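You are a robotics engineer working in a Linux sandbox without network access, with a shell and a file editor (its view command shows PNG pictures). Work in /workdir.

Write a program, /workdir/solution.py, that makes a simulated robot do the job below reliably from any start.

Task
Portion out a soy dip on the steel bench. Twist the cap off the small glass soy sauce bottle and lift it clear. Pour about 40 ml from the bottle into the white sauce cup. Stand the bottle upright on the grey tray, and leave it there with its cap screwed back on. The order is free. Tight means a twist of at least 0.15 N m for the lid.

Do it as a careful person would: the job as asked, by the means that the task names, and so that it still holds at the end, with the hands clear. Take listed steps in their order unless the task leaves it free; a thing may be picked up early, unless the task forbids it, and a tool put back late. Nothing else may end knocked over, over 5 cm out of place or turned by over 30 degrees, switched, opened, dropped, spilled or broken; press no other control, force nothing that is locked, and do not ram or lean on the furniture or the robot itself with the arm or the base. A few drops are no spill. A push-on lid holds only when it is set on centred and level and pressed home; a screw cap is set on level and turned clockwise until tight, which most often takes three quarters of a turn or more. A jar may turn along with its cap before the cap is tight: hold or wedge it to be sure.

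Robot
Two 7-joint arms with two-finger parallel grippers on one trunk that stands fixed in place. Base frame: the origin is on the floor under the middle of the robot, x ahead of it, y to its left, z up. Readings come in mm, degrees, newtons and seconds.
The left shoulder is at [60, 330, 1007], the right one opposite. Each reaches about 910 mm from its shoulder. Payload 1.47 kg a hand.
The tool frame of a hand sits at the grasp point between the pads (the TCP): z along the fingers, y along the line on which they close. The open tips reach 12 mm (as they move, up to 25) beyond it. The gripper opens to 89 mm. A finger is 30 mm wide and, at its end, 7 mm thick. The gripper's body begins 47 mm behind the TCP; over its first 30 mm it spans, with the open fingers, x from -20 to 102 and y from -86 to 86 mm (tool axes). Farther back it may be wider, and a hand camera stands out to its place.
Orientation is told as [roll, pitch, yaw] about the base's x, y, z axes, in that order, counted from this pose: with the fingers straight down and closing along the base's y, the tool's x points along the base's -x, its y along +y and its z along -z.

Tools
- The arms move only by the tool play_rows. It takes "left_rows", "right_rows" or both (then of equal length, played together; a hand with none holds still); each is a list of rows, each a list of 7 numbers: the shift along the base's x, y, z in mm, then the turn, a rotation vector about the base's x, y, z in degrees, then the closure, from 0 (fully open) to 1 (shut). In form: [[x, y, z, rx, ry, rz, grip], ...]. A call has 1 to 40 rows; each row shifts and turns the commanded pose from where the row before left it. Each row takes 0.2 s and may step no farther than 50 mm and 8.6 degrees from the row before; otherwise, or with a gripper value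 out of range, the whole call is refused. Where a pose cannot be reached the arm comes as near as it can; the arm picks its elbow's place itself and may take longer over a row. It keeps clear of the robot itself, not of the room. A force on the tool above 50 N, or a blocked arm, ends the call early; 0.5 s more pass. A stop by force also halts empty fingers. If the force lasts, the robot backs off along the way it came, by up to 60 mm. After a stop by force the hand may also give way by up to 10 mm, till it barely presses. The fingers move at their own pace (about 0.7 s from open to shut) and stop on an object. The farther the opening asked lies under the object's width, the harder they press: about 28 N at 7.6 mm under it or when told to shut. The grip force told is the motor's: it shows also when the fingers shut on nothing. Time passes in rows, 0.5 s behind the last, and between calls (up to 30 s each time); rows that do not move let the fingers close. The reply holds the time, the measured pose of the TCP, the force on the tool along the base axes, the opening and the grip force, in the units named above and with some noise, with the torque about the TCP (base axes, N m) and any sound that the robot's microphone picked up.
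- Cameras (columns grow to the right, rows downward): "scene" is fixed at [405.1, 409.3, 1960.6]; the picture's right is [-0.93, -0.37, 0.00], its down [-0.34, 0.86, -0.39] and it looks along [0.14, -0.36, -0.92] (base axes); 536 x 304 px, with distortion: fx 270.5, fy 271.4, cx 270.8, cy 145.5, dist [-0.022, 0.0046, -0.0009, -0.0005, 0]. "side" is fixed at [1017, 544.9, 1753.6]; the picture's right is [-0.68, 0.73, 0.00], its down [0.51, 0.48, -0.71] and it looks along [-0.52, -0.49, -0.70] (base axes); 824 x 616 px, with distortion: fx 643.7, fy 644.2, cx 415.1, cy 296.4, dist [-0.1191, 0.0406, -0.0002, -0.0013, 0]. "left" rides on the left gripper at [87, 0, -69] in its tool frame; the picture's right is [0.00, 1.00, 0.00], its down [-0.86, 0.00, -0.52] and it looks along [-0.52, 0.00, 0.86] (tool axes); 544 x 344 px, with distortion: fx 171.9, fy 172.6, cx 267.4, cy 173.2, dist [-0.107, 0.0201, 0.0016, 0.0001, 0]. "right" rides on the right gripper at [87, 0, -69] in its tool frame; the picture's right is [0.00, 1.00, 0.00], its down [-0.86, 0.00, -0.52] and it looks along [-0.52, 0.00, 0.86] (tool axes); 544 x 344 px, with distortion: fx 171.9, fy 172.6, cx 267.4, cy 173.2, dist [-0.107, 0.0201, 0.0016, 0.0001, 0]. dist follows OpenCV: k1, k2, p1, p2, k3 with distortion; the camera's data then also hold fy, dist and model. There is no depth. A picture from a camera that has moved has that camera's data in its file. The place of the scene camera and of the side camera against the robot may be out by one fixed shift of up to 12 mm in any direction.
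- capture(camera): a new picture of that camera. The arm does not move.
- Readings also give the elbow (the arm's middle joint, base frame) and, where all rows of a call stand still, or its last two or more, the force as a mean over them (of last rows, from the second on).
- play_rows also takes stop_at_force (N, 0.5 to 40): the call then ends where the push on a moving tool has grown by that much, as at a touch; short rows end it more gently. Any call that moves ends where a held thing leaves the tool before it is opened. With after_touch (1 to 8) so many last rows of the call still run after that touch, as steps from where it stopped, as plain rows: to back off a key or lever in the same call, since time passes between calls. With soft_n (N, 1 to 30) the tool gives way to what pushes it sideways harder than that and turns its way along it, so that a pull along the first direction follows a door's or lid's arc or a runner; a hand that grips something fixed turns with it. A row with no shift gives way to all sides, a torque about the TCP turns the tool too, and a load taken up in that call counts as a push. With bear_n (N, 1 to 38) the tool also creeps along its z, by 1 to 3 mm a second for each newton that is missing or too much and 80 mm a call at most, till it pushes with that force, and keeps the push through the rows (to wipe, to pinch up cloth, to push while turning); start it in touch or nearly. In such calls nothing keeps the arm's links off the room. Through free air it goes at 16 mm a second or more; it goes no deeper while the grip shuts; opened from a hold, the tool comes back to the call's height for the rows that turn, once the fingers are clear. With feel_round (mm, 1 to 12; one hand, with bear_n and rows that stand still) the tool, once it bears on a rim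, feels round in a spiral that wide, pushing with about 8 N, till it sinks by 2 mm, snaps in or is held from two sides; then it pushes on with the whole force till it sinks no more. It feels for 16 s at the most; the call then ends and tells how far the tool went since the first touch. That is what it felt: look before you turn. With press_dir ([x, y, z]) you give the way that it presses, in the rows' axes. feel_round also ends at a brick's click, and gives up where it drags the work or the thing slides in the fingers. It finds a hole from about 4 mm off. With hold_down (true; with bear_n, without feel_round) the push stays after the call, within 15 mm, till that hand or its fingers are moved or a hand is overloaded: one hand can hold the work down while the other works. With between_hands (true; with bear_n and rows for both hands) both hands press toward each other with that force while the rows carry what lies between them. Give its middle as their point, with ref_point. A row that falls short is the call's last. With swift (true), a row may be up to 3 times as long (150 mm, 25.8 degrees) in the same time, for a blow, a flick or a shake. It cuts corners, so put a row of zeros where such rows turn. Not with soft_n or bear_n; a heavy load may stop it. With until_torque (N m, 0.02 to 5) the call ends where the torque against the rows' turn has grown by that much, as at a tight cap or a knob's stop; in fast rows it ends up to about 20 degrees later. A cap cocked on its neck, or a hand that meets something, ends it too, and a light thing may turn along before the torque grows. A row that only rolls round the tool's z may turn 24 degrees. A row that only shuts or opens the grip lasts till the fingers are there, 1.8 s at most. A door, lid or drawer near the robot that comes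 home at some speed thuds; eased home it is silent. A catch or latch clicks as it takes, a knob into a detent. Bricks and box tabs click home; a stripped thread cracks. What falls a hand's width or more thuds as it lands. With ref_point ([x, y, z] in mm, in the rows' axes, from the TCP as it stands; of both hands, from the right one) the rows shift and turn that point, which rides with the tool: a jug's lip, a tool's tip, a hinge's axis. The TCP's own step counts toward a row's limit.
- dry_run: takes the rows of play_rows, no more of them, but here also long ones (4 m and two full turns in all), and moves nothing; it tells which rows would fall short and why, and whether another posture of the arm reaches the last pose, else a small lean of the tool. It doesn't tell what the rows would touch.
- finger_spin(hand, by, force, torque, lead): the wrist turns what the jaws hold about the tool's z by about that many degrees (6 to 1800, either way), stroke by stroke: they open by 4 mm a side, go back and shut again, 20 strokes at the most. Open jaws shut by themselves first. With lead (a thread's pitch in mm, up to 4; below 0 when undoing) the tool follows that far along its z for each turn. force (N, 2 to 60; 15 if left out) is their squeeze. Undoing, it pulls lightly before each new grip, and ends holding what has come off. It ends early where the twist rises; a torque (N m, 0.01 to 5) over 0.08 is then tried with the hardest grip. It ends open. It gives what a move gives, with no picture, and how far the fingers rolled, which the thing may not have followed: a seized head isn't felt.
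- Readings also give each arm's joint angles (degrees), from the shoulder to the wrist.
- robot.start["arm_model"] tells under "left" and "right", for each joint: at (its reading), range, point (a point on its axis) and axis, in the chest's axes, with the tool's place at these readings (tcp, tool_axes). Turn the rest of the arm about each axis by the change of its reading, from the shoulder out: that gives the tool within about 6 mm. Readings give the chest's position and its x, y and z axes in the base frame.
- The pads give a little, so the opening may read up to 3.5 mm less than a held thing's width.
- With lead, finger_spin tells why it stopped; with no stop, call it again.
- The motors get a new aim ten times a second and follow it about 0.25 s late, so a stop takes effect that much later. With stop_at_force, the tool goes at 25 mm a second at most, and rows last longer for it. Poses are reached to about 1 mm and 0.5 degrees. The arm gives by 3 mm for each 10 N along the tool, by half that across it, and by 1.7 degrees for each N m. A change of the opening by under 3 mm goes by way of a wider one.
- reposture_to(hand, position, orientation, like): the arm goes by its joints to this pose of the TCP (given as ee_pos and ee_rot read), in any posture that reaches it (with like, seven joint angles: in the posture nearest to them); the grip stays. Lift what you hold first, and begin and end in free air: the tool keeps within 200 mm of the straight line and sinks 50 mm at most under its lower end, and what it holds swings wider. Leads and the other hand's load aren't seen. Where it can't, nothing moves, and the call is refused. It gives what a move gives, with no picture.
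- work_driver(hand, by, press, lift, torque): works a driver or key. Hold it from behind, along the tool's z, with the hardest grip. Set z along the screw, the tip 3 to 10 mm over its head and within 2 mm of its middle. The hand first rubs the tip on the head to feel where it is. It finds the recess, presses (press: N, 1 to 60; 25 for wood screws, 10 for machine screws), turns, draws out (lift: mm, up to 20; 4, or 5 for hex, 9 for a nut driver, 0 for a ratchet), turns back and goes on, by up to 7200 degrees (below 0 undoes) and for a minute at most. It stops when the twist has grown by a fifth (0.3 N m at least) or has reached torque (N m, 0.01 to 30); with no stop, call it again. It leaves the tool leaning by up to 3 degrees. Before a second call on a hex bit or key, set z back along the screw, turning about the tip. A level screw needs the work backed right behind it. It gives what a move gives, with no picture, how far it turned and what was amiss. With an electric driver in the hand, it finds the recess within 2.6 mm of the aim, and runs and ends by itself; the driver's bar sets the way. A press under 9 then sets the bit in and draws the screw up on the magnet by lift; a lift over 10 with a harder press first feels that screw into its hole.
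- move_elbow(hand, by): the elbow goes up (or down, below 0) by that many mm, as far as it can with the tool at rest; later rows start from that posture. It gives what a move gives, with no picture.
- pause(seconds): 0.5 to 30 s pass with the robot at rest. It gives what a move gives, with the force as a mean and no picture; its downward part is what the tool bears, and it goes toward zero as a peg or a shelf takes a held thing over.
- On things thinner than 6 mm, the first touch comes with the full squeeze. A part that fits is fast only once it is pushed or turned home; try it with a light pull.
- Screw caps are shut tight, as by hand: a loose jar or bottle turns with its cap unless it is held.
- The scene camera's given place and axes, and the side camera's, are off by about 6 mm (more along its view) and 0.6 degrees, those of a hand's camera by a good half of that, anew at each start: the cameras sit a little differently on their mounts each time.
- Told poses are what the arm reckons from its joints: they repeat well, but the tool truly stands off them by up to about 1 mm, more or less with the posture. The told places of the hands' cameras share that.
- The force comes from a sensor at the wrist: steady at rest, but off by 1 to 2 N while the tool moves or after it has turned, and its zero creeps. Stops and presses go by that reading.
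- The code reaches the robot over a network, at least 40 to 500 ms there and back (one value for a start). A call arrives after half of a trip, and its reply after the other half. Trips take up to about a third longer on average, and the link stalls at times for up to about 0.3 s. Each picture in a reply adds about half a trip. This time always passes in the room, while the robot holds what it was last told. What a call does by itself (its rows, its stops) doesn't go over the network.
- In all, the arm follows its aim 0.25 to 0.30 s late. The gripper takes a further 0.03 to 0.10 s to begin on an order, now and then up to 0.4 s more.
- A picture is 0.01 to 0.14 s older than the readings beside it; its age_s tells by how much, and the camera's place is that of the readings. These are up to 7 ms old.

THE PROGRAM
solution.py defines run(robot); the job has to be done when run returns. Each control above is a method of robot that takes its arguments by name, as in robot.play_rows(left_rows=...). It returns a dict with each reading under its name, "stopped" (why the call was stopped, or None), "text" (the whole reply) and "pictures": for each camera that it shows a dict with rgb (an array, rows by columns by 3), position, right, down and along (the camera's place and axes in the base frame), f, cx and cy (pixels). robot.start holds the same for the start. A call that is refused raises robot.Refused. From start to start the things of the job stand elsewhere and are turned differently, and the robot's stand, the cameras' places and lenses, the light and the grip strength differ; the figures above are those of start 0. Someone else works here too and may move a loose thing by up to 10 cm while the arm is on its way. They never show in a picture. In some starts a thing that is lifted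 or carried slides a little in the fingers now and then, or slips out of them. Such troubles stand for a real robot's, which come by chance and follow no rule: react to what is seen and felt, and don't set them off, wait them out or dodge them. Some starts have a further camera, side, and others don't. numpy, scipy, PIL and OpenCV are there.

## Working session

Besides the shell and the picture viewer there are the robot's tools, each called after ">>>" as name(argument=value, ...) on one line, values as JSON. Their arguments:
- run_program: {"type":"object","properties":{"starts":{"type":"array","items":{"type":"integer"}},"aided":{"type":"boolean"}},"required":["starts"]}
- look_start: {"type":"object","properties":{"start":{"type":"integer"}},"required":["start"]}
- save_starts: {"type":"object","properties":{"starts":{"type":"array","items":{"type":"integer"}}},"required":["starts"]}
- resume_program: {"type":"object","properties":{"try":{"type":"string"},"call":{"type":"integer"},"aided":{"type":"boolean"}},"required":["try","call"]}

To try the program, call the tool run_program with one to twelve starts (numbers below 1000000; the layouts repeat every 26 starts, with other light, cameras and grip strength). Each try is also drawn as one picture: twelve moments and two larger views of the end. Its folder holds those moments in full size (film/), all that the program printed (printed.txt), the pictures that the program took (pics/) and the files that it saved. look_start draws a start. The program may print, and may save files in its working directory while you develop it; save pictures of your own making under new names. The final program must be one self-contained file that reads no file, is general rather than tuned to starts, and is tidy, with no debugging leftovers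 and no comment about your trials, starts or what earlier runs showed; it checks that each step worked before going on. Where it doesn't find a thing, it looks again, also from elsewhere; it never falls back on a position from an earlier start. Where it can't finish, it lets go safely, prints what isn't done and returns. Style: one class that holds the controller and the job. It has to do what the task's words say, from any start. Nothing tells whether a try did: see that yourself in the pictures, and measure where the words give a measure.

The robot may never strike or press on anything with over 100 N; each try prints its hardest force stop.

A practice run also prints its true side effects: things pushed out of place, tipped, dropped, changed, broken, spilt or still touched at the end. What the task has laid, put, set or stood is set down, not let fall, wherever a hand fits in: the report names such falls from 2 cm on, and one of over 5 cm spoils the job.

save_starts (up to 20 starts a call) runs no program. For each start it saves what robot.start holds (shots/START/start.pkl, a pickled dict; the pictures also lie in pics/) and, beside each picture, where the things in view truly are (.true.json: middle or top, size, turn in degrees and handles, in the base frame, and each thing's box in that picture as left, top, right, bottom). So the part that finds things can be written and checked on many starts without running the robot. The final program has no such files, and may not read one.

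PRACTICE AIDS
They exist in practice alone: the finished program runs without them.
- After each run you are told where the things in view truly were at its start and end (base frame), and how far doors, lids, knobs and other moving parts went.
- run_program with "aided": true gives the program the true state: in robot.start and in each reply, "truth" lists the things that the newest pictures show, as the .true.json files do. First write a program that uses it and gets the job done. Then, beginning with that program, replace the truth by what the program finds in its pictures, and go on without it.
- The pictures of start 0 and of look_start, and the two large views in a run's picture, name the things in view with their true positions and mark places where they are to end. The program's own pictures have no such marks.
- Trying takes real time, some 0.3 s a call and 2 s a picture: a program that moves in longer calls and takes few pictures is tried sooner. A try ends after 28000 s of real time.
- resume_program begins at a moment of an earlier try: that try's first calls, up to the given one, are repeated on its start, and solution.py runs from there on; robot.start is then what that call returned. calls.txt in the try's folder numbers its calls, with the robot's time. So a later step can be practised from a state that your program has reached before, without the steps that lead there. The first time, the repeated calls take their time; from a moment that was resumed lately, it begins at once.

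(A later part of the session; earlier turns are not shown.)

>>> run_program(starts=[27,28,29,30,32,34,36,38,17,19,25,26], aided=true)

```text
start 27: the program ran to its end; ended at 253 s after 209 calls; force stops 0; side effects: none; picture: runs/018_start27/film.png
truly, at the start (base frame, mm): soy sauce bottle middle [558.0, -10.0, 1031.0], turned -144.0 degrees; sauce cup middle [637.0, -120.0, 964.0], turned 153.0 degrees; service tray middle [575.0, 475.0, 950.0], turned -92.0 degrees; lid middle [558.0, -10.0, 1117.0], turned -144.0 degrees
truly, at the end (base frame, mm): soy sauce bottle middle [546.0, 373.0, 1035.0], turned -120.0 degrees; sauce cup middle [637.0, -120.0, 964.0], turned 153.0 degrees; service tray middle [575.0, 475.0, 950.0], turned -92.0 degrees; lid middle [546.0, 373.0, 1121.0], turned -65.0 degrees; dish lid middle [825.0, 270.0, 987.0], turned -92.0 degrees; firm tofu block middle [825.0, 270.0, 957.0], turned -92.0 degrees; long dish middle [825.0, 270.0, 958.0], turned -92.0 degrees
fault ('lift', 1)
fault ('cap', 16, 1)
Trouble: the bottle slipped.
Trouble: the bottle slipped.
Done: about 41 ml poured; the bottle stands capped on the tray.

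start 28: the program ran to its end; ended at 245 s after 195 calls; force stops 0; side effects: none; picture: runs/018_start28/film.png
truly, at the start (base frame, mm): soy sauce bottle middle [795.0, -56.0, 1031.0], turned 20.0 degrees; sauce cup middle [667.0, -235.0, 964.0], turned -104.0 degrees; service tray middle [673.0, 431.0, 950.0], turned 90.0 degrees
truly, at the end (base frame, mm): soy sauce bottle middle [619.0, 326.0, 1035.0], turned 24.0 degrees; sauce cup middle [667.0, -235.0, 964.0], turned -103.0 degrees; service tray middle [673.0, 431.0, 950.0], turned 90.0 degrees; lid middle [619.0, 326.0, 1121.0], turned 79.0 degrees; dish lid middle [875.0, 270.0, 987.0], turned -92.0 degrees; firm tofu block middle [875.0, 270.0, 957.0], turned -92.0 degrees; long dish middle [875.0, 270.0, 958.0], turned -92.0 degrees
truly, parts that move: kitchen scale tare button slides from 0 (shut) to 2 (open) mm: -0 at the start, -0 to -0 on the way, -0 at the end
fault ('lift', 2)
fault ('seat', [3, 3, -3])
Trouble: the bottle slipped.
Trouble: the bottle slipped.
Done: about 39 ml poured; the bottle stands capped on the tray.

start 29: the program ran to its end; ended at 206 s after 176 calls; force stops 0; side effects: soy is still touched; soy/cap is still touched; picture: runs/018_start29/film.png
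truly, at the start (base frame, mm): soy sauce bottle middle [736.0, 25.0, 1031.0], turned 137.0 degrees; sauce cup middle [767.0, -148.0, 964.0], turned -8.0 degrees; service tray middle [676.0, 302.0, 950.0], turned -90.0 degrees; lid middle [736.0, 25.0, 1117.0], turned 137.0 degrees
truly, at the end (base frame, mm): soy sauce bottle middle [239.0, -499.0, 1166.0], turned 100.0 degrees; sauce cup middle [767.0, -148.0, 964.0], turned -8.0 degrees; service tray middle [676.0, 302.0, 950.0], turned -90.0 degrees; lid middle [568.0, 416.0, 1183.0], turned 116.0 degrees; dish lid middle [875.0, 270.0, 987.0], turned -92.0 degrees; firm tofu block middle [875.0, 270.0, 957.0], turned -92.0 degrees; long dish middle [875.0, 270.0, 958.0], turned -92.0 degrees
truly, parts that move: kitchen scale tare button slides from 0 (shut) to 2 (open) mm: -0 at the start, -0 to -0 on the way, -0 at the end
fault ('cap', 24, 1)
fault ('nudge', 'survey', 1, 'cup', [70, 70, 0])
Trouble: the right hand did not get there (None).
Trouble while letting go: the right hand did not get there (None).
Trouble: the right hand did not get there (stopped in row 3 (right hand): the arm was blocked; the commanded pose is now the measured one).
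Trouble while letting go: the right hand did not get there (stopped in row 3 (right hand): the arm was blocked (forearm on something outside); the commanded pose is now the measured one).
Trouble: the right hand did not get there (stopped in row 1 (right hand): the arm was blocked (forearm on something outside); the commanded pose is now the measured one).
Trouble while letting go: the right hand did not get there (stopped in row 2 (right hand): the arm was blocked (forearm on something outside); the commanded pose is now the measured one).
Trouble: the right hand did not get there (stopped in row 2 (right hand): the arm was blocked; the commanded pose is now the measured one).
Trouble while letting go: the right hand did not get there (stopped in row 2 (right hand): the arm was blocked (forearm on something outside); the commanded pose is now the measured one).
Trouble: the right hand did not get there (stopped in row 2 (right hand): the arm was blocked (forearm on something outside); the commanded pose is now the measured one).
Trouble while letting go: the right hand did not get there (stopped in row 3 (right hand): the arm was blocked (forearm on something outside); the commanded pose is now the measured one).
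Trouble: the right hand did not get there (stopped in row 2 (right hand): the arm was blocked (forearm on something outside); the commanded pose is now the measured one).
Trouble while letting go: the right hand did not get there (stopped in row 2 (right hand): the arm was blocked (forearm on something outside); the commanded pose is now the measured one).
Not done: pouring the portion, screwing the cap back on, leaving the bottle upright on the tray.

start 30: the program ran to its end; ended at 395 s after 340 calls; force stops 0; side effects: soy/cap is still touched; picture: runs/018_start30/film.png
truly, at the start (base frame, mm): soy sauce bottle middle [652.0, 14.0, 1031.0], turned -158.0 degrees; sauce cup middle [700.0, -140.0, 964.0], turned 83.0 degrees; service tray middle [676.0, 252.0, 950.0], turned -90.0 degrees; lid middle [652.0, 14.0, 1117.0], turned -158.0 degrees
truly, at the end (base frame, mm): soy sauce bottle middle [610.0, 277.0, 1035.0], turned -157.0 degrees; sauce cup middle [700.0, -140.0, 964.0], turned 83.0 degrees; service tray middle [676.0, 252.0, 950.0], turned -90.0 degrees; lid middle [577.0, 395.0, 1181.0], turned -179.0 degrees; dish lid middle [875.0, 220.0, 987.0], turned -92.0 degrees; tongs middle [880.0, -135.0, 955.0], turned -87.0 degrees; firm tofu block middle [875.0, 220.0, 957.0], turned -92.0 degrees; long dish middle [875.0, 220.0, 958.0], turned -92.0 degrees
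fault ('cap', 34, 1)
fault ('nudge', 'survey', 1, 'cup', [-70, 70, 0])
Trouble: the bottle slipped.
Trouble: the cap does not go over the neck.
Trouble: the bottle is not to be found.
Trouble: the bottle is not to be found.
Trouble: the bottle is not to be found.
Trouble: the bottle is not to be found.
Not done: screwing the cap back on, leaving the bottle upright on the tray.

start 32: the program ran to its end; ended at 181 s after 156 calls; force stops 0; side effects: none; picture: runs/018_start32/film.png
truly, at the start (base frame, mm): soy sauce bottle middle [612.0, -172.0, 1031.0], turned 39.0 degrees; sauce cup middle [698.0, -288.0, 964.0], turned 82.0 degrees; service tray middle [676.0, 302.0, 950.0], turned -90.0 degrees; lid middle [612.0, -172.0, 1117.0], turned 39.0 degrees
truly, at the end (base frame, mm): soy sauce bottle middle [606.0, 297.0, 1035.0], turned 44.0 degrees; sauce cup middle [698.0, -288.0, 964.0], turned 82.0 degrees; service tray middle [676.0, 302.0, 950.0], turned -90.0 degrees; lid middle [606.0, 297.0, 1121.0], turned 100.0 degrees; dish lid middle [875.0, 270.0, 987.0], turned -92.0 degrees; firm tofu block middle [875.0, 270.0, 957.0], turned -92.0 degrees; long dish middle [875.0, 270.0, 958.0], turned -92.0 degrees
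fault ('nudge', 'survey', 1, 'bottle', [70, 70, 0])
fault ('captilt', 5)
Done: about 41 ml poured; the bottle stands capped on the tray.

start 34: the program ran to its end; ended at 230 s after 160 calls; force stops 0; side effects: none; picture: runs/018_start34/film.png
truly, at the start (base frame, mm): soy sauce bottle middle [727.0, -14.0, 1031.0], turned 63.0 degrees; sauce cup middle [647.0, -168.0, 964.0], turned 180.0 degrees; service tray middle [638.0, 305.0, 950.0], turned -88.0 degrees; lid middle [727.0, -14.0, 1117.0], turned 63.0 degrees
truly, at the end (base frame, mm): soy sauce bottle middle [612.0, 300.0, 1035.0], turned 64.0 degrees; sauce cup middle [647.0, -168.0, 964.0], turned 180.0 degrees; service tray middle [638.0, 305.0, 950.0], turned -88.0 degrees; lid middle [612.0, 300.0, 1121.0], turned 123.0 degrees; dish lid middle [875.0, 220.0, 987.0], turned -92.0 degrees; firm tofu block middle [875.0, 220.0, 957.0], turned -92.0 degrees; long dish middle [875.0, 220.0, 958.0], turned -92.0 degrees
truly, parts that move: kitchen scale tare button slides from 0 (shut) to 2 (open) mm: -0 at the start, -0 to -0 on the way, -0 at the end
fault ('nudge', 'survey', 1, 'bottle', [-70, -70, 0])
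fault ('nudge', 'survey', 1, 'cup', [70, -70, 0])
fault ('seat', [-4, 0, 4])
Done: about 37 ml poured; the bottle stands capped on the tray.

start 36: the program ran to its end; ended at 182 s after 169 calls; force stops 0; side effects: none; picture: runs/018_start36/film.png
truly, at the start (base frame, mm): soy sauce bottle middle [571.0, 27.0, 1031.0], turned -20.0 degrees; sauce cup middle [647.0, -313.0, 964.0], turned 82.0 degrees; service tray middle [676.0, 302.0, 950.0], turned -90.0 degrees; lid middle [571.0, 27.0, 1117.0], turned -20.0 degrees
truly, at the end (base frame, mm): soy sauce bottle middle [606.0, 300.0, 1035.0], turned -37.0 degrees; sauce cup middle [647.0, -313.0, 964.0], turned 82.0 degrees; service tray middle [676.0, 302.0, 950.0], turned -90.0 degrees; lid middle [606.0, 300.0, 1121.0], turned 18.0 degrees; dish lid middle [875.0, 270.0, 987.0], turned -92.0 degrees; firm tofu block middle [875.0, 270.0, 957.0], turned -92.0 degrees; long dish middle [875.0, 270.0, 958.0], turned -92.0 degrees
fault ('drop', 2, 0.3)
Trouble: the bottle slipped.
Done: about 40 ml poured; the bottle stands capped on the tray.

start 38: the program ran to its end; ended at 189 s after 176 calls; force stops 0; side effects: none; picture: runs/018_start38/film.png
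truly, at the start (base frame, mm): soy sauce bottle middle [677.0, -83.0, 1031.0], turned -163.0 degrees; sauce cup middle [658.0, -344.0, 964.0], turned 145.0 degrees; service tray middle [662.0, 293.0, 950.0], turned 90.0 degrees; lid middle [677.0, -83.0, 1117.0], turned -163.0 degrees
truly, at the end (base frame, mm): soy sauce bottle middle [611.0, 287.0, 1035.0], turned -173.0 degrees; sauce cup middle [658.0, -344.0, 964.0], turned 145.0 degrees; service tray middle [662.0, 293.0, 950.0], turned 90.0 degrees; lid middle [611.0, 287.0, 1121.0], turned -105.0 degrees; dish lid middle [875.0, 220.0, 987.0], turned -92.0 degrees; firm tofu block middle [875.0, 220.0, 957.0], turned -92.0 degrees; long dish middle [875.0, 220.0, 958.0], turned -92.0 degrees
fault ('drop', 6, 0.15)
Trouble: the bottle slipped.
Done: about 39 ml poured; the bottle stands capped on the tray.

start 17: the program ran to its end; ended at 288 s after 194 calls; force stops 0; side effects: none; picture: runs/018_start17/film.png
truly, at the start (base frame, mm): soy sauce bottle middle [577.0, -74.0, 1031.0], turned 151.0 degrees; sauce cup middle [719.0, -124.0, 964.0], turned -120.0 degrees; service tray middle [646.0, 330.0, 950.0], turned 81.0 degrees; lid middle [577.0, -74.0, 1117.0], turned 151.0 degrees
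truly, at the end (base frame, mm): soy sauce bottle middle [616.0, 300.0, 1035.0], turned 143.0 degrees; sauce cup middle [719.0, -124.0, 964.0], turned -120.0 degrees; service tray middle [646.0, 330.0, 950.0], turned 81.0 degrees; lid middle [616.0, 300.0, 1121.0], turned -159.0 degrees; dish lid middle [875.0, 270.0, 987.0], turned -92.0 degrees; firm tofu block middle [875.0, 270.0, 957.0], turned -92.0 degrees; long dish middle [875.0, 270.0, 958.0], turned -92.0 degrees
fault ('nudge', 'survey', 1, 'tray', [0, -90, 0])
fault ('nudge', 'survey', 1, 'spot', [0, -90, 0])
fault ('nudge', 'survey', 1, 'cup', [-70, -70, 0])
fault ('captilt', -8)
Trouble: the cap does not go over the neck.
Done: about 43 ml poured; the bottle stands capped on the tray.

start 19: the program ran to its end; ended at 282 s after 210 calls; force stops 0; side effects: none; picture: runs/018_start19/film.png
truly, at the start (base frame, mm): soy sauce bottle middle [604.0, -15.0, 1031.0], turned -28.0 degrees; sauce cup middle [637.0, -207.0, 964.0], turned -23.0 degrees; service tray middle [676.0, 302.0, 950.0], turned -90.0 degrees; lid middle [604.0, -15.0, 1117.0], turned -28.0 degrees
truly, at the end (base frame, mm): soy sauce bottle middle [605.0, 306.0, 1035.0], turned -32.0 degrees; sauce cup middle [637.0, -207.0, 964.0], turned -23.0 degrees; service tray middle [676.0, 302.0, 950.0], turned -90.0 degrees; dish lid middle [875.0, 270.0, 987.0], turned -92.0 degrees; firm tofu block middle [875.0, 270.0, 957.0], turned -92.0 degrees; long dish middle [875.0, 270.0, 958.0], turned -92.0 degrees; lid middle [713.0, 349.0, 953.0], turned -161.0 degrees; long dish middle [995.0, 280.0, 958.0], turned -88.0 degrees; tongs middle [880.0, -85.0, 955.0], turned -87.0 degrees; dish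 lid middle [1000.0, -60.0, 987.0], turned -89.0 degrees; kitchen scale tare button middle [1099.0, 225.0, 959.0], slid to -0.0 (shut 0.0, open 2.0); pumpkin slice middle [999.0, -60.0, 956.0], turned -89.0 degrees; long dish middle [1000.0, -60.0, 958.0], turned -89.0 degrees; ultraviolet cabinet door middle [1090.0, 68.0, 1420.0], turned to 0.0 degrees (shut 0.0, open 110.0)
truly, parts that move: kitchen scale tare button slides from 0 (shut) to 2 (open) mm: -0 at the start, -0 to -0 on the way, -0 at the end; ultraviolet cabinet door turns from 0 (shut) to 110 (open) degrees: 0 at the start, 0 to 0 on the way, 0 at the end
fault ('cap', 20, 1)
fault ('cap', 28, 2)
fault ('cap', 45, 3)
Trouble: the fingers missed the cap.
Trouble: the fingers missed the cap.
Trouble: the fingers missed the cap.
Trouble: the fingers missed the cap.
Trouble: the fingers missed the cap.
Trouble: the right hand did not get there (None).
Not done: pouring the portion, screwing the cap back on, leaving the bottle upright on the tray.

start 25: the program ran to its end; ended at 193 s after 150 calls; force stops 0; side effects: none; picture: runs/018_start25/film.png
truly, at the start (base frame, mm): soy sauce bottle middle [653.0, -130.0, 1031.0], turned 51.0 degrees; sauce cup middle [749.0, -124.0, 964.0], turned 177.0 degrees; service tray middle [650.0, 403.0, 950.0], turned 86.0 degrees; lid middle [653.0, -130.0, 1117.0], turned 51.0 degrees
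truly, at the end (base frame, mm): soy sauce bottle middle [609.0, 302.0, 1035.0], turned 54.0 degrees; sauce cup middle [749.0, -124.0, 964.0], turned 177.0 degrees; service tray middle [650.0, 403.0, 950.0], turned 86.0 degrees; lid middle [609.0, 302.0, 1121.0], turned 110.0 degrees; dish lid middle [875.0, 270.0, 987.0], turned -92.0 degrees; firm tofu block middle [875.0, 270.0, 957.0], turned -92.0 degrees; long dish middle [875.0, 270.0, 958.0], turned -92.0 degrees
Done: about 40 ml poured; the bottle stands capped on the tray.

start 26: the program ran to its end; ended at 172 s after 153 calls; force stops 0; side effects: none; picture: runs/018_start26/film.png
truly, at the start (base frame, mm): soy sauce bottle middle [577.0, 53.0, 1031.0], turned 80.0 degrees; sauce cup middle [633.0, -220.0, 964.0], turned -4.0 degrees; service tray middle [676.0, 302.0, 950.0], turned -90.0 degrees; lid middle [577.0, 53.0, 1117.0], turned 80.0 degrees
truly, at the end (base frame, mm): soy sauce bottle middle [609.0, 301.0, 1035.0], turned 78.0 degrees; sauce cup middle [633.0, -220.0, 964.0], turned -4.0 degrees; service tray middle [676.0, 302.0, 950.0], turned -90.0 degrees; lid middle [609.0, 301.0, 1121.0], turned 127.0 degrees; dish lid middle [875.0, 270.0, 987.0], turned -92.0 degrees; firm tofu block middle [875.0, 270.0, 957.0], turned -92.0 degrees; long dish middle [875.0, 270.0, 958.0], turned -92.0 degrees
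Done: about 39 ml poured; the bottle stands capped on the tray.
```

```bash
cd /workdir && wc -l dev/prog.py && ls runs | tail -30
```

```text
778 dev/prog.py
016_start24
016_start5
016_start6
016_start7
016_start8
016_start9
017_start10
017_start12
017_start13
017_start15
017_start17
017_start18
017_start19
017_start21
017_start22
017_start7
017_start8
017_start9
018_start17
018_start19
018_start25
018_start26
018_start27
018_start28
018_start29
018_start30
018_start32
018_start34
018_start36
018_start38
```

```bash
cd /workdir && sed -n 1,420p dev/prog.py
```

```text
"""Portion out a soy dip: uncap the bottle, pour 40 ml into the cup, recap it on the tray.

The right hand holds the bottle from the side and pours by weight; the left hand works
the cap from above. Things are found by matching their outlines in the pictures.
Lengths are in mm, angles in degrees, forces in N and torques in N m.
"""
import itertools
from types import SimpleNamespace

import cv2
import numpy as np
from scipy.ndimage import maximum_filter
from scipy.spatial.transform import Rotation

UP = np.array([0.0, 0.0, 1.0])
FINGERS_DOWN = np.diag([-1.0, 1.0, -1.0])
SHOULDERS = {"left": np.array([60.0, 330.0]), "right": np.array([60.0, -330.0])}
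CAMERA_AT = np.array([86.8, 0.0, -68.4])
CAMERA_AXES = np.array([[0.0, 1.0, 0.0], [-0.856, 0.0, -0.517], [-0.517, 0.0, 0.856]])
OPEN_FINGER = np.array([[-14, 44.45, -21], [-14, 44.45, 11.6], [14, 44.45, 11.6],
                        [14, 52.5, 13.6], [16, 53, -24]])
OPEN, ROUND_BOTTLE, ROUND_CAP, SHUT = 0.0, 0.35, 0.52, 1.0

BENCH = 940.0
TRAY_FLOOR = BENCH + 4.0
TRAY_HALF = np.array([135.0, 190.0])
BODY_RADIUS, RING_HEIGHT, MOUTH_HEIGHT, CAP_HEIGHT = 23.0, 163.0, 183.0, 186.0
CARRY_HEIGHT = 70.0
PAD_DEPTH = 4.0
HOVER = 42.0
THREAD_PITCH = 3.7

PORTION_ML = 40.0
AFTER_FLOW_ML = 1.5
NEWTONS_PER_ML = 0.0103
ML_PER_DEGREE = 9.5

# A round thing is a tint (how its surroundings differ from it in log colour) and the parts
# of its outline: (kind, radius, height or range of heights, number of points).
DARK = np.array([2.0, 3.0, 2.0])
PALE = np.array([-2.0, -14.0, 12.0])
CAP = (DARK, [("side", 13.6, 165, 184, 4), ("far", 13.3, 186, 6), ("near", 13.3, 163, 6)])
RING = [("side", 13.0, 163.8, 166, 5), ("near", 13.3, 163, 12)]
CAPPED_NECK = (DARK, RING + [("side", 13.5, 169, 180, 5)])
OPEN_NECK = (DARK, RING + [("brow", 13.3, 166.7, 12)])
BODY = [("side", 22.0, 8, 92, 8), ("near", 22.0, 3, 4)]
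CAPPED_BOTTLE = (DARK, CAP[1] + BODY + [("far", 19.0, 101, 4)])
OPEN_BOTTLE = (DARK, BODY + [("near", 13.3, 163, 6), ("side", 13.0, 164, 180, 3)])
CUP = (PALE, [("far", 41.0, 47.5, 14), ("near", 41.0, 46.5, 14), ("side", 40.5, 38, 46, 1)])


def rotation(axis, angle):
    return Rotation.from_rotvec(np.radians(angle) * np.asarray(axis, float)).as_matrix()


def heading(yaw):
    return rotation(UP, yaw)[:, 0]


def from_side(yaw, pitch):
    """Tool axes with the fingers along yaw, pitched down, and the camera on top."""
    return rotation(UP, yaw + 180) @ rotation([0, 1, 0], 90 - pitch) @ FINGERS_DOWN


def from_above(yaw):
    return rotation(UP, yaw) @ FINGERS_DOWN


def bearing(place):
    """Direction and distance of a place from the right shoulder."""
    x, y = place[:2] - SHOULDERS["right"]
    return np.degrees(np.arctan2(y, x)), np.hypot(x, y)


def grid(*ranges):
    return np.stack(np.meshgrid(*ranges, indexing="ij"), -1)


def climb(rate, start, span, steps=5, rounds=4):
    """Best parameters near start and their rating, on ever finer grids."""
    best, span = np.array(start, float), np.array(span, float)
    for _ in range(rounds):
        trials = best + grid(*[np.linspace(-s, s, steps if s else 1) for s in span]).reshape(-1, len(best))
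        ratings = rate(trials)
        best, span, steps = trials[np.argmax(ratings)], span * 2.2 / (steps - 1), 5
    return best, float(ratings.max())


def polyline(corners, gap):
    """Points and tangents along straight lines through the corners."""
    points, tangents = [], []
    for a, b in zip(corners, corners[1:]):
        length = np.linalg.norm(b - a)
        count = max(1, round(length / gap))
        points += [a + (b - a) * (i + 0.5) / count for i in range(count)]
        tangents += [(b - a) / length] * count
    return np.array(points), np.array(tangents)


def make_view(picture):
    """A picture prepared for matching, with its camera."""
    image = cv2.GaussianBlur(np.log(np.asarray(picture["rgb"], np.float32) + 20.0), (0, 0), 0.8)
    gx, gy = cv2.Scharr(image, -1, 1, 0) / 32, cv2.Scharr(image, -1, 0, 1) / 32
    sharp = np.stack([gx * gx, gx * gy, gy * gy], -1).mean(2)
    loose = sharp / (sharp[..., :1] + sharp[..., 2:] + 0.02 ** 2)
    return SimpleNamespace(
        position=np.array(picture["position"], float),
        axes=np.array([picture[key] for key in ("right", "down", "along")], float),
        focal=np.array([picture["f"], picture.get("fy", picture["f"])]),
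        centre=np.array([picture["cx"], picture["cy"]]),
        dist=np.array(picture.get("dist", np.zeros(5)), float),
        image=image, sharp=sharp, loose=cv2.GaussianBlur(loose, (0, 0), 1.2),
        clear=np.pad(np.ones(np.subtract(image.shape[:2], 4), np.float32), 2), hand=None)


def reframed(view, origin, axes):
    """The same view, told in a frame with this origin and these axes (columns)."""
    return SimpleNamespace(**{**vars(view), "position": (view.position - origin) @ axes,
                              "axes": view.axes @ axes})


def project(view, points):
    local = np.float32(points - view.position) @ np.float32(view.axes.T)
    depth = np.maximum(local[..., 2], 1.0)
    x, y = local[..., 0] / depth, local[..., 1] / depth
    k1, k2, p1, p2, k3 = np.float32(view.dist)
    r2 = np.minimum(x * x + y * y, 9.0)
    gain = 1 + r2 * (k1 + r2 * (k2 + r2 * k3))
    bent = np.stack([x * gain + 2 * p1 * x * y + p2 * (r2 + 2 * x * x),
                     y * gain + p1 * (r2 + 2 * y * y) + 2 * p2 * x * y], -1)
    return bent * np.float32(view.focal) + np.float32(view.centre)


def sample(image, pixels):
    flat = pixels.reshape(-1, 2)
    values = cv2.remap(image, np.resize(flat, (len(flat) // 1024 + 1, 1024, 2)), None, cv2.INTER_LINEAR)
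    return values.reshape((-1,) + image.shape[2:])[:len(flat)].reshape(pixels.shape[:-1] + image.shape[2:])


def hide_gripper(view, width):
    """Mark what the hand's own gripper covers; the view is told in the tool frame."""
    half, tip = width / 2, np.interp(width, [0, 45, 89], [25, 22, 12])
    blocks = [list(itertools.product((-20, 31), (-36, 36), (-47, -62)))]
    for side in (-1, 1):
        finger = list(itertools.product((-15, 15), (side * half, side * (half + 9)), (tip, tip - 50)))
        knuckle = list(itertools.product((-15, 15), (side * 30, side * (half + 48)), (tip - 78,)))
        blocks += [finger, finger[1::2] + knuckle]
    for block in blocks:
        cv2.fillConvexPoly(view.clear, cv2.convexHull(np.int32(project(view, np.array(block)))), 0)


def rate_edges(view, points, tangents, sharp):
    """How clearly an edge runs through each point along its tangent."""
    pixels = project(view, points)
    run = project(view, points + 0.5 * tangents) - pixels
    tx, ty = run[..., 0], run[..., 1]
    xx, xy, yy = np.moveaxis(sample(view.sharp if sharp else view.loose, pixels), -1, 0)
    along = (xx * tx * tx + 2 * xy * tx * ty + yy * ty * ty) / (tx * tx + ty * ty + 1e-12)
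    rating = xx + yy - 2 * along
    return 3 * rating / (xx + yy + 0.012 ** 2) ** 0.75 if sharp else rating


def rate_outline(view, points, tangents, outward, tint, sharp):
    """Mean rating of outlines (by the row): their edges and the step in colour across them."""
    outer, inner = project(view, points + outward), project(view, points - outward)
    step = (sample(view.image, outer) - sample(view.image, inner)) @ tint
    seen = sample(view.clear, outer) * sample(view.clear, inner)
    return ((rate_edges(view, points, tangents, sharp) + 0.5 * np.tanh(step)) * seen).mean(-1)


def silhouette(parts, feet, eye):
    """Outlines of upright round things as seen from eye: points, tangents, outward ways."""
    to_eye = eye - feet
    facing = np.arctan2(to_eye[:, 1:2], to_eye[:, :1])
    distance = np.hypot(to_eye[:, 1:2], to_eye[:, :1]) + 1e-6
    pieces = []
    for kind, radius, *heights, count in parts:
        grazing = np.arccos(np.minimum(radius / distance, 0.5))
        if kind == "side":
            angle = facing + grazing * np.repeat([-1, 1], count)
            height = np.tile(np.linspace(*heights, count), 2)
        else:
            fan = np.linspace(-1, 1, 2 * count + 1)[1::2]
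            angle = facing + (np.pi + fan * (np.pi - grazing) if kind == "far" else fan * grazing)
            height = np.full(count, heights[0])
        cos, sin, zero = np.cos(angle), np.sin(angle), np.zeros_like(angle)
        radial = np.stack([cos, sin, zero], -1)
        tangent = np.stack([zero, zero, zero + 1] if kind == "side" else [-sin, cos, zero], -1)
        outward = radial + UP * {"side": 0, "far": 0.7, "brow": 0.7, "near": -0.7}[kind]
        pieces.append((feet[:, None] + radius * radial + height[:, None] * UP, tangent, outward))
    return [np.concatenate(piece, 1) for piece in zip(*pieces)]


def rate_round(view, thing, feet, sharp=False):
    """How well the round thing fits the view when it stands at each of the feet."""
    tint, parts = thing
    points, tangents, outward = silhouette(parts, feet, view.position)
    gap = np.clip(np.linalg.norm(points[:, :1] - view.position, axis=-1, keepdims=True) / 60, 1.5, 4.0)
    return rate_outline(view, points, tangents, gap * outward, tint, sharp)


def rate_tray(view, poses):
    """How well the tray's rim fits the view at each pose (x, y, yaw)."""
    x, y = TRAY_HALF
    half = np.array([[-x, 25 - y, 0], [-x, y - 25, 0], [25 - x, y, 0], [x - 25, y, 0]])
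    points, tangents = polyline(np.concatenate([half, -half, half[:1]]), 30)
    turns = Rotation.from_rotvec(-poses[:, 2:] * UP, degrees=True).as_matrix()
    points = points @ turns + (poses * [1, 1, 0] + (BENCH + 18) * UP)[:, None]
    return rate_outline(view, points, tangents @ turns, 7 * np.cross(UP, tangents) @ turns, DARK, False)


def best_on_grid(views, rate, trials):
    """The trial that suits all views best; the fixed cameras are given some slack."""
    total = 0
    for view in views:
        ratings = rate(view, trials.reshape(-1, 3)).reshape(trials.shape[:-1])
        total = total + (ratings if view.hand else 0.7 * maximum_filter(ratings, (5, 5, 1)))
    return trials.reshape(-1, 3), total.ravel()


class SoyDip:
    """The controller and the job."""

    def __init__(self, robot):
        self.robot = robot
        self.now = robot.start
        self.aim = {hand: self.pose(hand) for hand in SHOULDERS}
        self.closure = {hand: OPEN for hand in SHOULDERS}
        self.mounts = {hand: self.measure_mount(robot.start["pictures"][hand]) for hand in SHOULDERS}
        self.first_views = [self.view(*shot) for shot in robot.start["pictures"].items()]
        self.bottle = self.cup = self.tray = self.spot = None
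        self.grip_ahead = self.grip_height = self.grip_pitch = None
        self.cap_seat = self.cap_axes = self.neck_view = self.bottle_then = None
        self.uncapped = self.portioned = self.recapped = False
        self.full_weight = None
        self.tilt = self.poured = self.screwed = 0.0

    # Moving and feeling

    def pose(self, hand):
        turn = Rotation.from_euler("xyz", self.now[hand + "_ee_rot"], degrees=True)
        return np.array(self.now[hand + "_ee_pos"], float), turn.as_matrix() @ FINGERS_DOWN

    def play(self, hand, steps, **options):
        """Play steps (shift and turn) and keep track of the aim; tell whether a stop ended them."""
        for first in range(0, len(steps), 40):
            part = np.array(steps[first:first + 40], float)
            rows = [step + [self.closure[hand]] for step in part.tolist()]
            self.now = self.robot.play_rows(**{hand + "_rows": rows}, **options)
            place, axes = self.aim[hand]
            for step in part:
                place, axes = place + step[:3], rotation(step[3:], 1) @ axes
            astray = np.linalg.norm(place - self.pose(hand)[0])
            adrift = self.now["stopped"] or astray > 5 or "bear_n" in options
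            self.aim[hand] = self.pose(hand) if adrift else (place, axes)
            if self.now["stopped"] and options:
                return True
            if self.now["stopped"] or (astray > 15 and not options):
                raise RuntimeError(f"the {hand} hand did not get there ({self.now['stopped']})")
        return False

    def plan(self, hand, poses, step, turn):
        """Steps that lead through the poses (place, axes) in straight lines."""
        steps = []
        for (start, before), (end, after) in zip((self.aim[hand],) + poses, poses):
            way = np.r_[end - start, Rotation.from_matrix(after @ before.T).as_rotvec(degrees=True)]
            count = int(max(np.linalg.norm(way[:3]) / step, np.linalg.norm(way[3:]) / turn)) + 1
            steps += [way / count] * count
        return steps

    def move(self, hand, *poses, step=40.0, turn=8.0):
        self.play(hand, self.plan(hand, poses, step, turn))

    def shift(self, hand, by, step=40.0):
        place, axes = self.aim[hand]
        self.move(hand, (place + by, axes), step=step)

    def probe(self, hand, stages, force):
        """Go up or down in stages (distance, length of a step); tell whether something resisted."""
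        steps = []
        for distance, step in stages:
            count = int(abs(distance) / step) + 1
            steps += [[0, 0, distance / count, 0, 0, 0]] * count
        return self.play(hand, steps, stop_at_force=force)

    def twist(self, angle, step, pitch=0.0, **options):
        """Roll the left hand anticlockwise, rising with a thread of this pitch."""
        count = int(abs(angle) / step) + 1
        axis = -self.aim["left"][1][:, 2]
        return self.play("left", [np.r_[axis * pitch / 360, axis] * angle / count] * count, **options)

    def wrist_room(self, way):
        """How far the left wrist can still roll anticlockwise (way 1) or clockwise (way -1)."""
        return way * 163 - self.now["left_joint angles"][6]

    def grip(self, hand, closure):
        self.closure[hand] = closure
        self.play(hand, [np.zeros(6)])

    def reposture(self, hand, place, axes, like):
        angles = Rotation.from_matrix(axes @ FINGERS_DOWN).as_euler("xyz", degrees=True)
        self.now = self.robot.reposture_to(hand=hand, position=[float(x) for x in place],
                                           orientation=angles.tolist(), like=[float(x) for x in like])
        self.aim[hand] = self.pose(hand) if self.now["stopped"] else (np.array(place, float), axes)

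    def weight(self, readings):
        """What the right hand bears: the mean of short readings, each with a fresh zero."""
        forces = []
        for _ in range(readings):
            self.play("right", [np.zeros(6)], stop_at_force=20)
            forces.append(self.now.get("right_mean force", self.now["right_ft_force"])[2])
        return -np.mean(forces)

    def holds_bottle(self):
        return self.closure["right"] == SHUT and 39 < self.now["right_width"] < 50

    def holds_cap(self):
        return self.closure["left"] == SHUT and 23 < self.now["left_width"] < 31

    @staticmethod
    def require(condition, trouble):
        if not condition:
            raise RuntimeError(trouble)

    # Seeing

    @staticmethod
    def measure_mount(picture):
        """Where a hand camera truly sits in its tool frame, by the outline of the open fingers."""
        view = make_view(picture)
        view.position, view.axes = np.zeros(3), CAMERA_AXES
        fingers = [polyline(OPEN_FINGER * [1, side, 1], 2) for side in (-1, 1)]
        points, tangents = map(np.concatenate, zip(*fingers))
        place = CAMERA_AT
        for sharp, span, steps in ((False, [13, 11, 13], 15), (True, [2.5, 1, 2], 9)):
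            place, _ = climb(lambda at: rate_edges(view, points - at[:, None], tangents, sharp).mean(1),
                             place, span, steps)
        return place

    def view(self, camera, picture=None):
        """A new picture (or the given one, taken where the hands now are), ready for matching."""
        view = make_view(picture or self.robot.capture(camera=camera)["pictures"][camera])
        if camera in SHOULDERS:
            tool = view.axes.T @ CAMERA_AXES
            origin = view.position - tool @ CAMERA_AT
            view.position, view.hand = origin + tool @ self.mounts[camera], (origin, tool)
            hide_gripper(reframed(view, origin, tool), self.now[camera + "_width"])
        return view

    def all_views(self):
        return [self.view(camera) for camera in self.robot.start["pictures"]]

    def scan(self, views, thing, ruled_out=()):
        """The most likely place of a round thing on the whole bench."""
        trials = grid(np.arange(480, 920, 7.0), np.arange(-600, 420, 7.0), [BENCH])
        places, ratings = best_on_grid(views, lambda view, feet: rate_round(view, thing, feet), trials)
        for place in ruled_out:
            ratings[np.linalg.norm(places - place, axis=1) < 40] = -np.inf
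        return places[np.argmax(ratings)]

    def sight(self, thing, near):
        """Where the right camera sees a round thing that is expected near a place, or None."""
        view = self.view("right")
        step = np.linalg.norm(view.position - near - 100 * UP) / 70
        for span, enough in ((20, 0.75), (130, 0.5)):
            steps = np.arange(-span, span + step, step)
            feet = near + grid(steps, steps, [0]).reshape(-1, 3)
            place, rating = climb(lambda at: rate_round(view, thing, at),
                                  feet[np.argmax(rate_round(view, thing, feet))], [step, step, 0], rounds=2)
            if rating > enough:
                return climb(lambda at: rate_round(view, thing, at, True), place, [2, 2, 0])[0]
        return None

    def find_tray(self, views):
        """Find the tray, and on it the spot nearest its middle that both hands reach."""
        trials = grid(np.arange(500, 800, 10.0), np.arange(100, 600, 10.0), np.arange(-20, 21, 4.0))
        if self.tray is not None:
            place, rating = climb(lambda at: sum(rate_tray(view, at) for view in views), self.tray, [10, 10, 2])
            if rating > 0.4 * len(views):
                return
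        poses, ratings = best_on_grid(views, rate_tray, trials)
        self.require(ratings.max() > 0.2 * len(views), "the tray is not to be seen")
        self.tray = poses[np.argmax(ratings)]
        x, y = TRAY_HALF - 50
        offsets = grid(np.linspace(-x, x, 35), np.linspace(-y, y, 57), [0]).reshape(-1, 3)
        spots = np.r_[self.tray[:2], TRAY_FLOOR] + offsets @ rotation(UP, self.tray[2]).T
        strain = sum(np.maximum(np.linalg.norm(spots[:, :2] - SHOULDERS[hand], axis=1) - reach, 0)
                     for hand, reach in (("left", 552), ("right", 840)))
        self.spot = spots[np.argmin(strain / 20 + np.sum((offsets[:, :2] / [x, y]) ** 2, axis=1))]

    def see_hold(self):
        """Note how the bottle sits in the hand, by the dark ring on its neck; tell where its foot is."""
        view = self.view("right")
        place, axes = view.hand
        pad, frame = place + PAD_DEPTH * axes[:, 2], axes @ from_side(0, self.grip_pitch).T
        feet = grid(np.arange(-20, 27, 1.5), [-0.8, 0, 0.8], np.arange(-112, -66, 0.4)).reshape(-1, 3)
        neck = OPEN_NECK if self.uncapped else CAPPED_NECK
        ratings = rate_round(reframed(view, pad, frame), neck, feet, True)
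        best = np.argmax(ratings - 0.01 * np.abs(feet - [self.grip_ahead, 0, -self.grip_height]).sum(1))
        self.require(ratings[best] > 0.55, "the bottle's neck is not to be seen")
        self.grip_ahead, self.grip_height = feet[best, 0], -feet[best, 2]
        return pad + frame @ feet[best]

    def see_seat(self, guess):
        """Where the left hand has to put the cap, by how the neck has shifted in its picture."""
        self.move("left", (guess + HOVER * UP, self.cap_axes), step=25)
        self.play("left", [np.zeros(6)])
        then, now = self.neck_view, self.view("left")
        patch = grid(np.arange(-15, 15.1, 1.0), np.arange(150, 185, 1.2)).reshape(-1, 2)
        points = self.cap_seat * [1, 1, 0] + patch[:, :1] * then.axes[0] + (TRAY_FLOOR + patch[:, 1:]) * UP
        ways = rotation(UP, self.spot_yaw()).T[:2]

        def pattern(view, at):
            shades = sample(view.image, project(view, at)).mean(-1)
            return (shades - shades.mean(-1, keepdims=True)) / (shades.std(-1, keepdims=True) + 1e-6)

        wanted = pattern(then, points)
        points = points + guess - self.cap_seat
        offset, likeness = climb(lambda by: (pattern(now, points + (by @ ways)[:, None]) * wanted).mean(1),
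                                 [0, 0], [14, 1], 29, 3)
```

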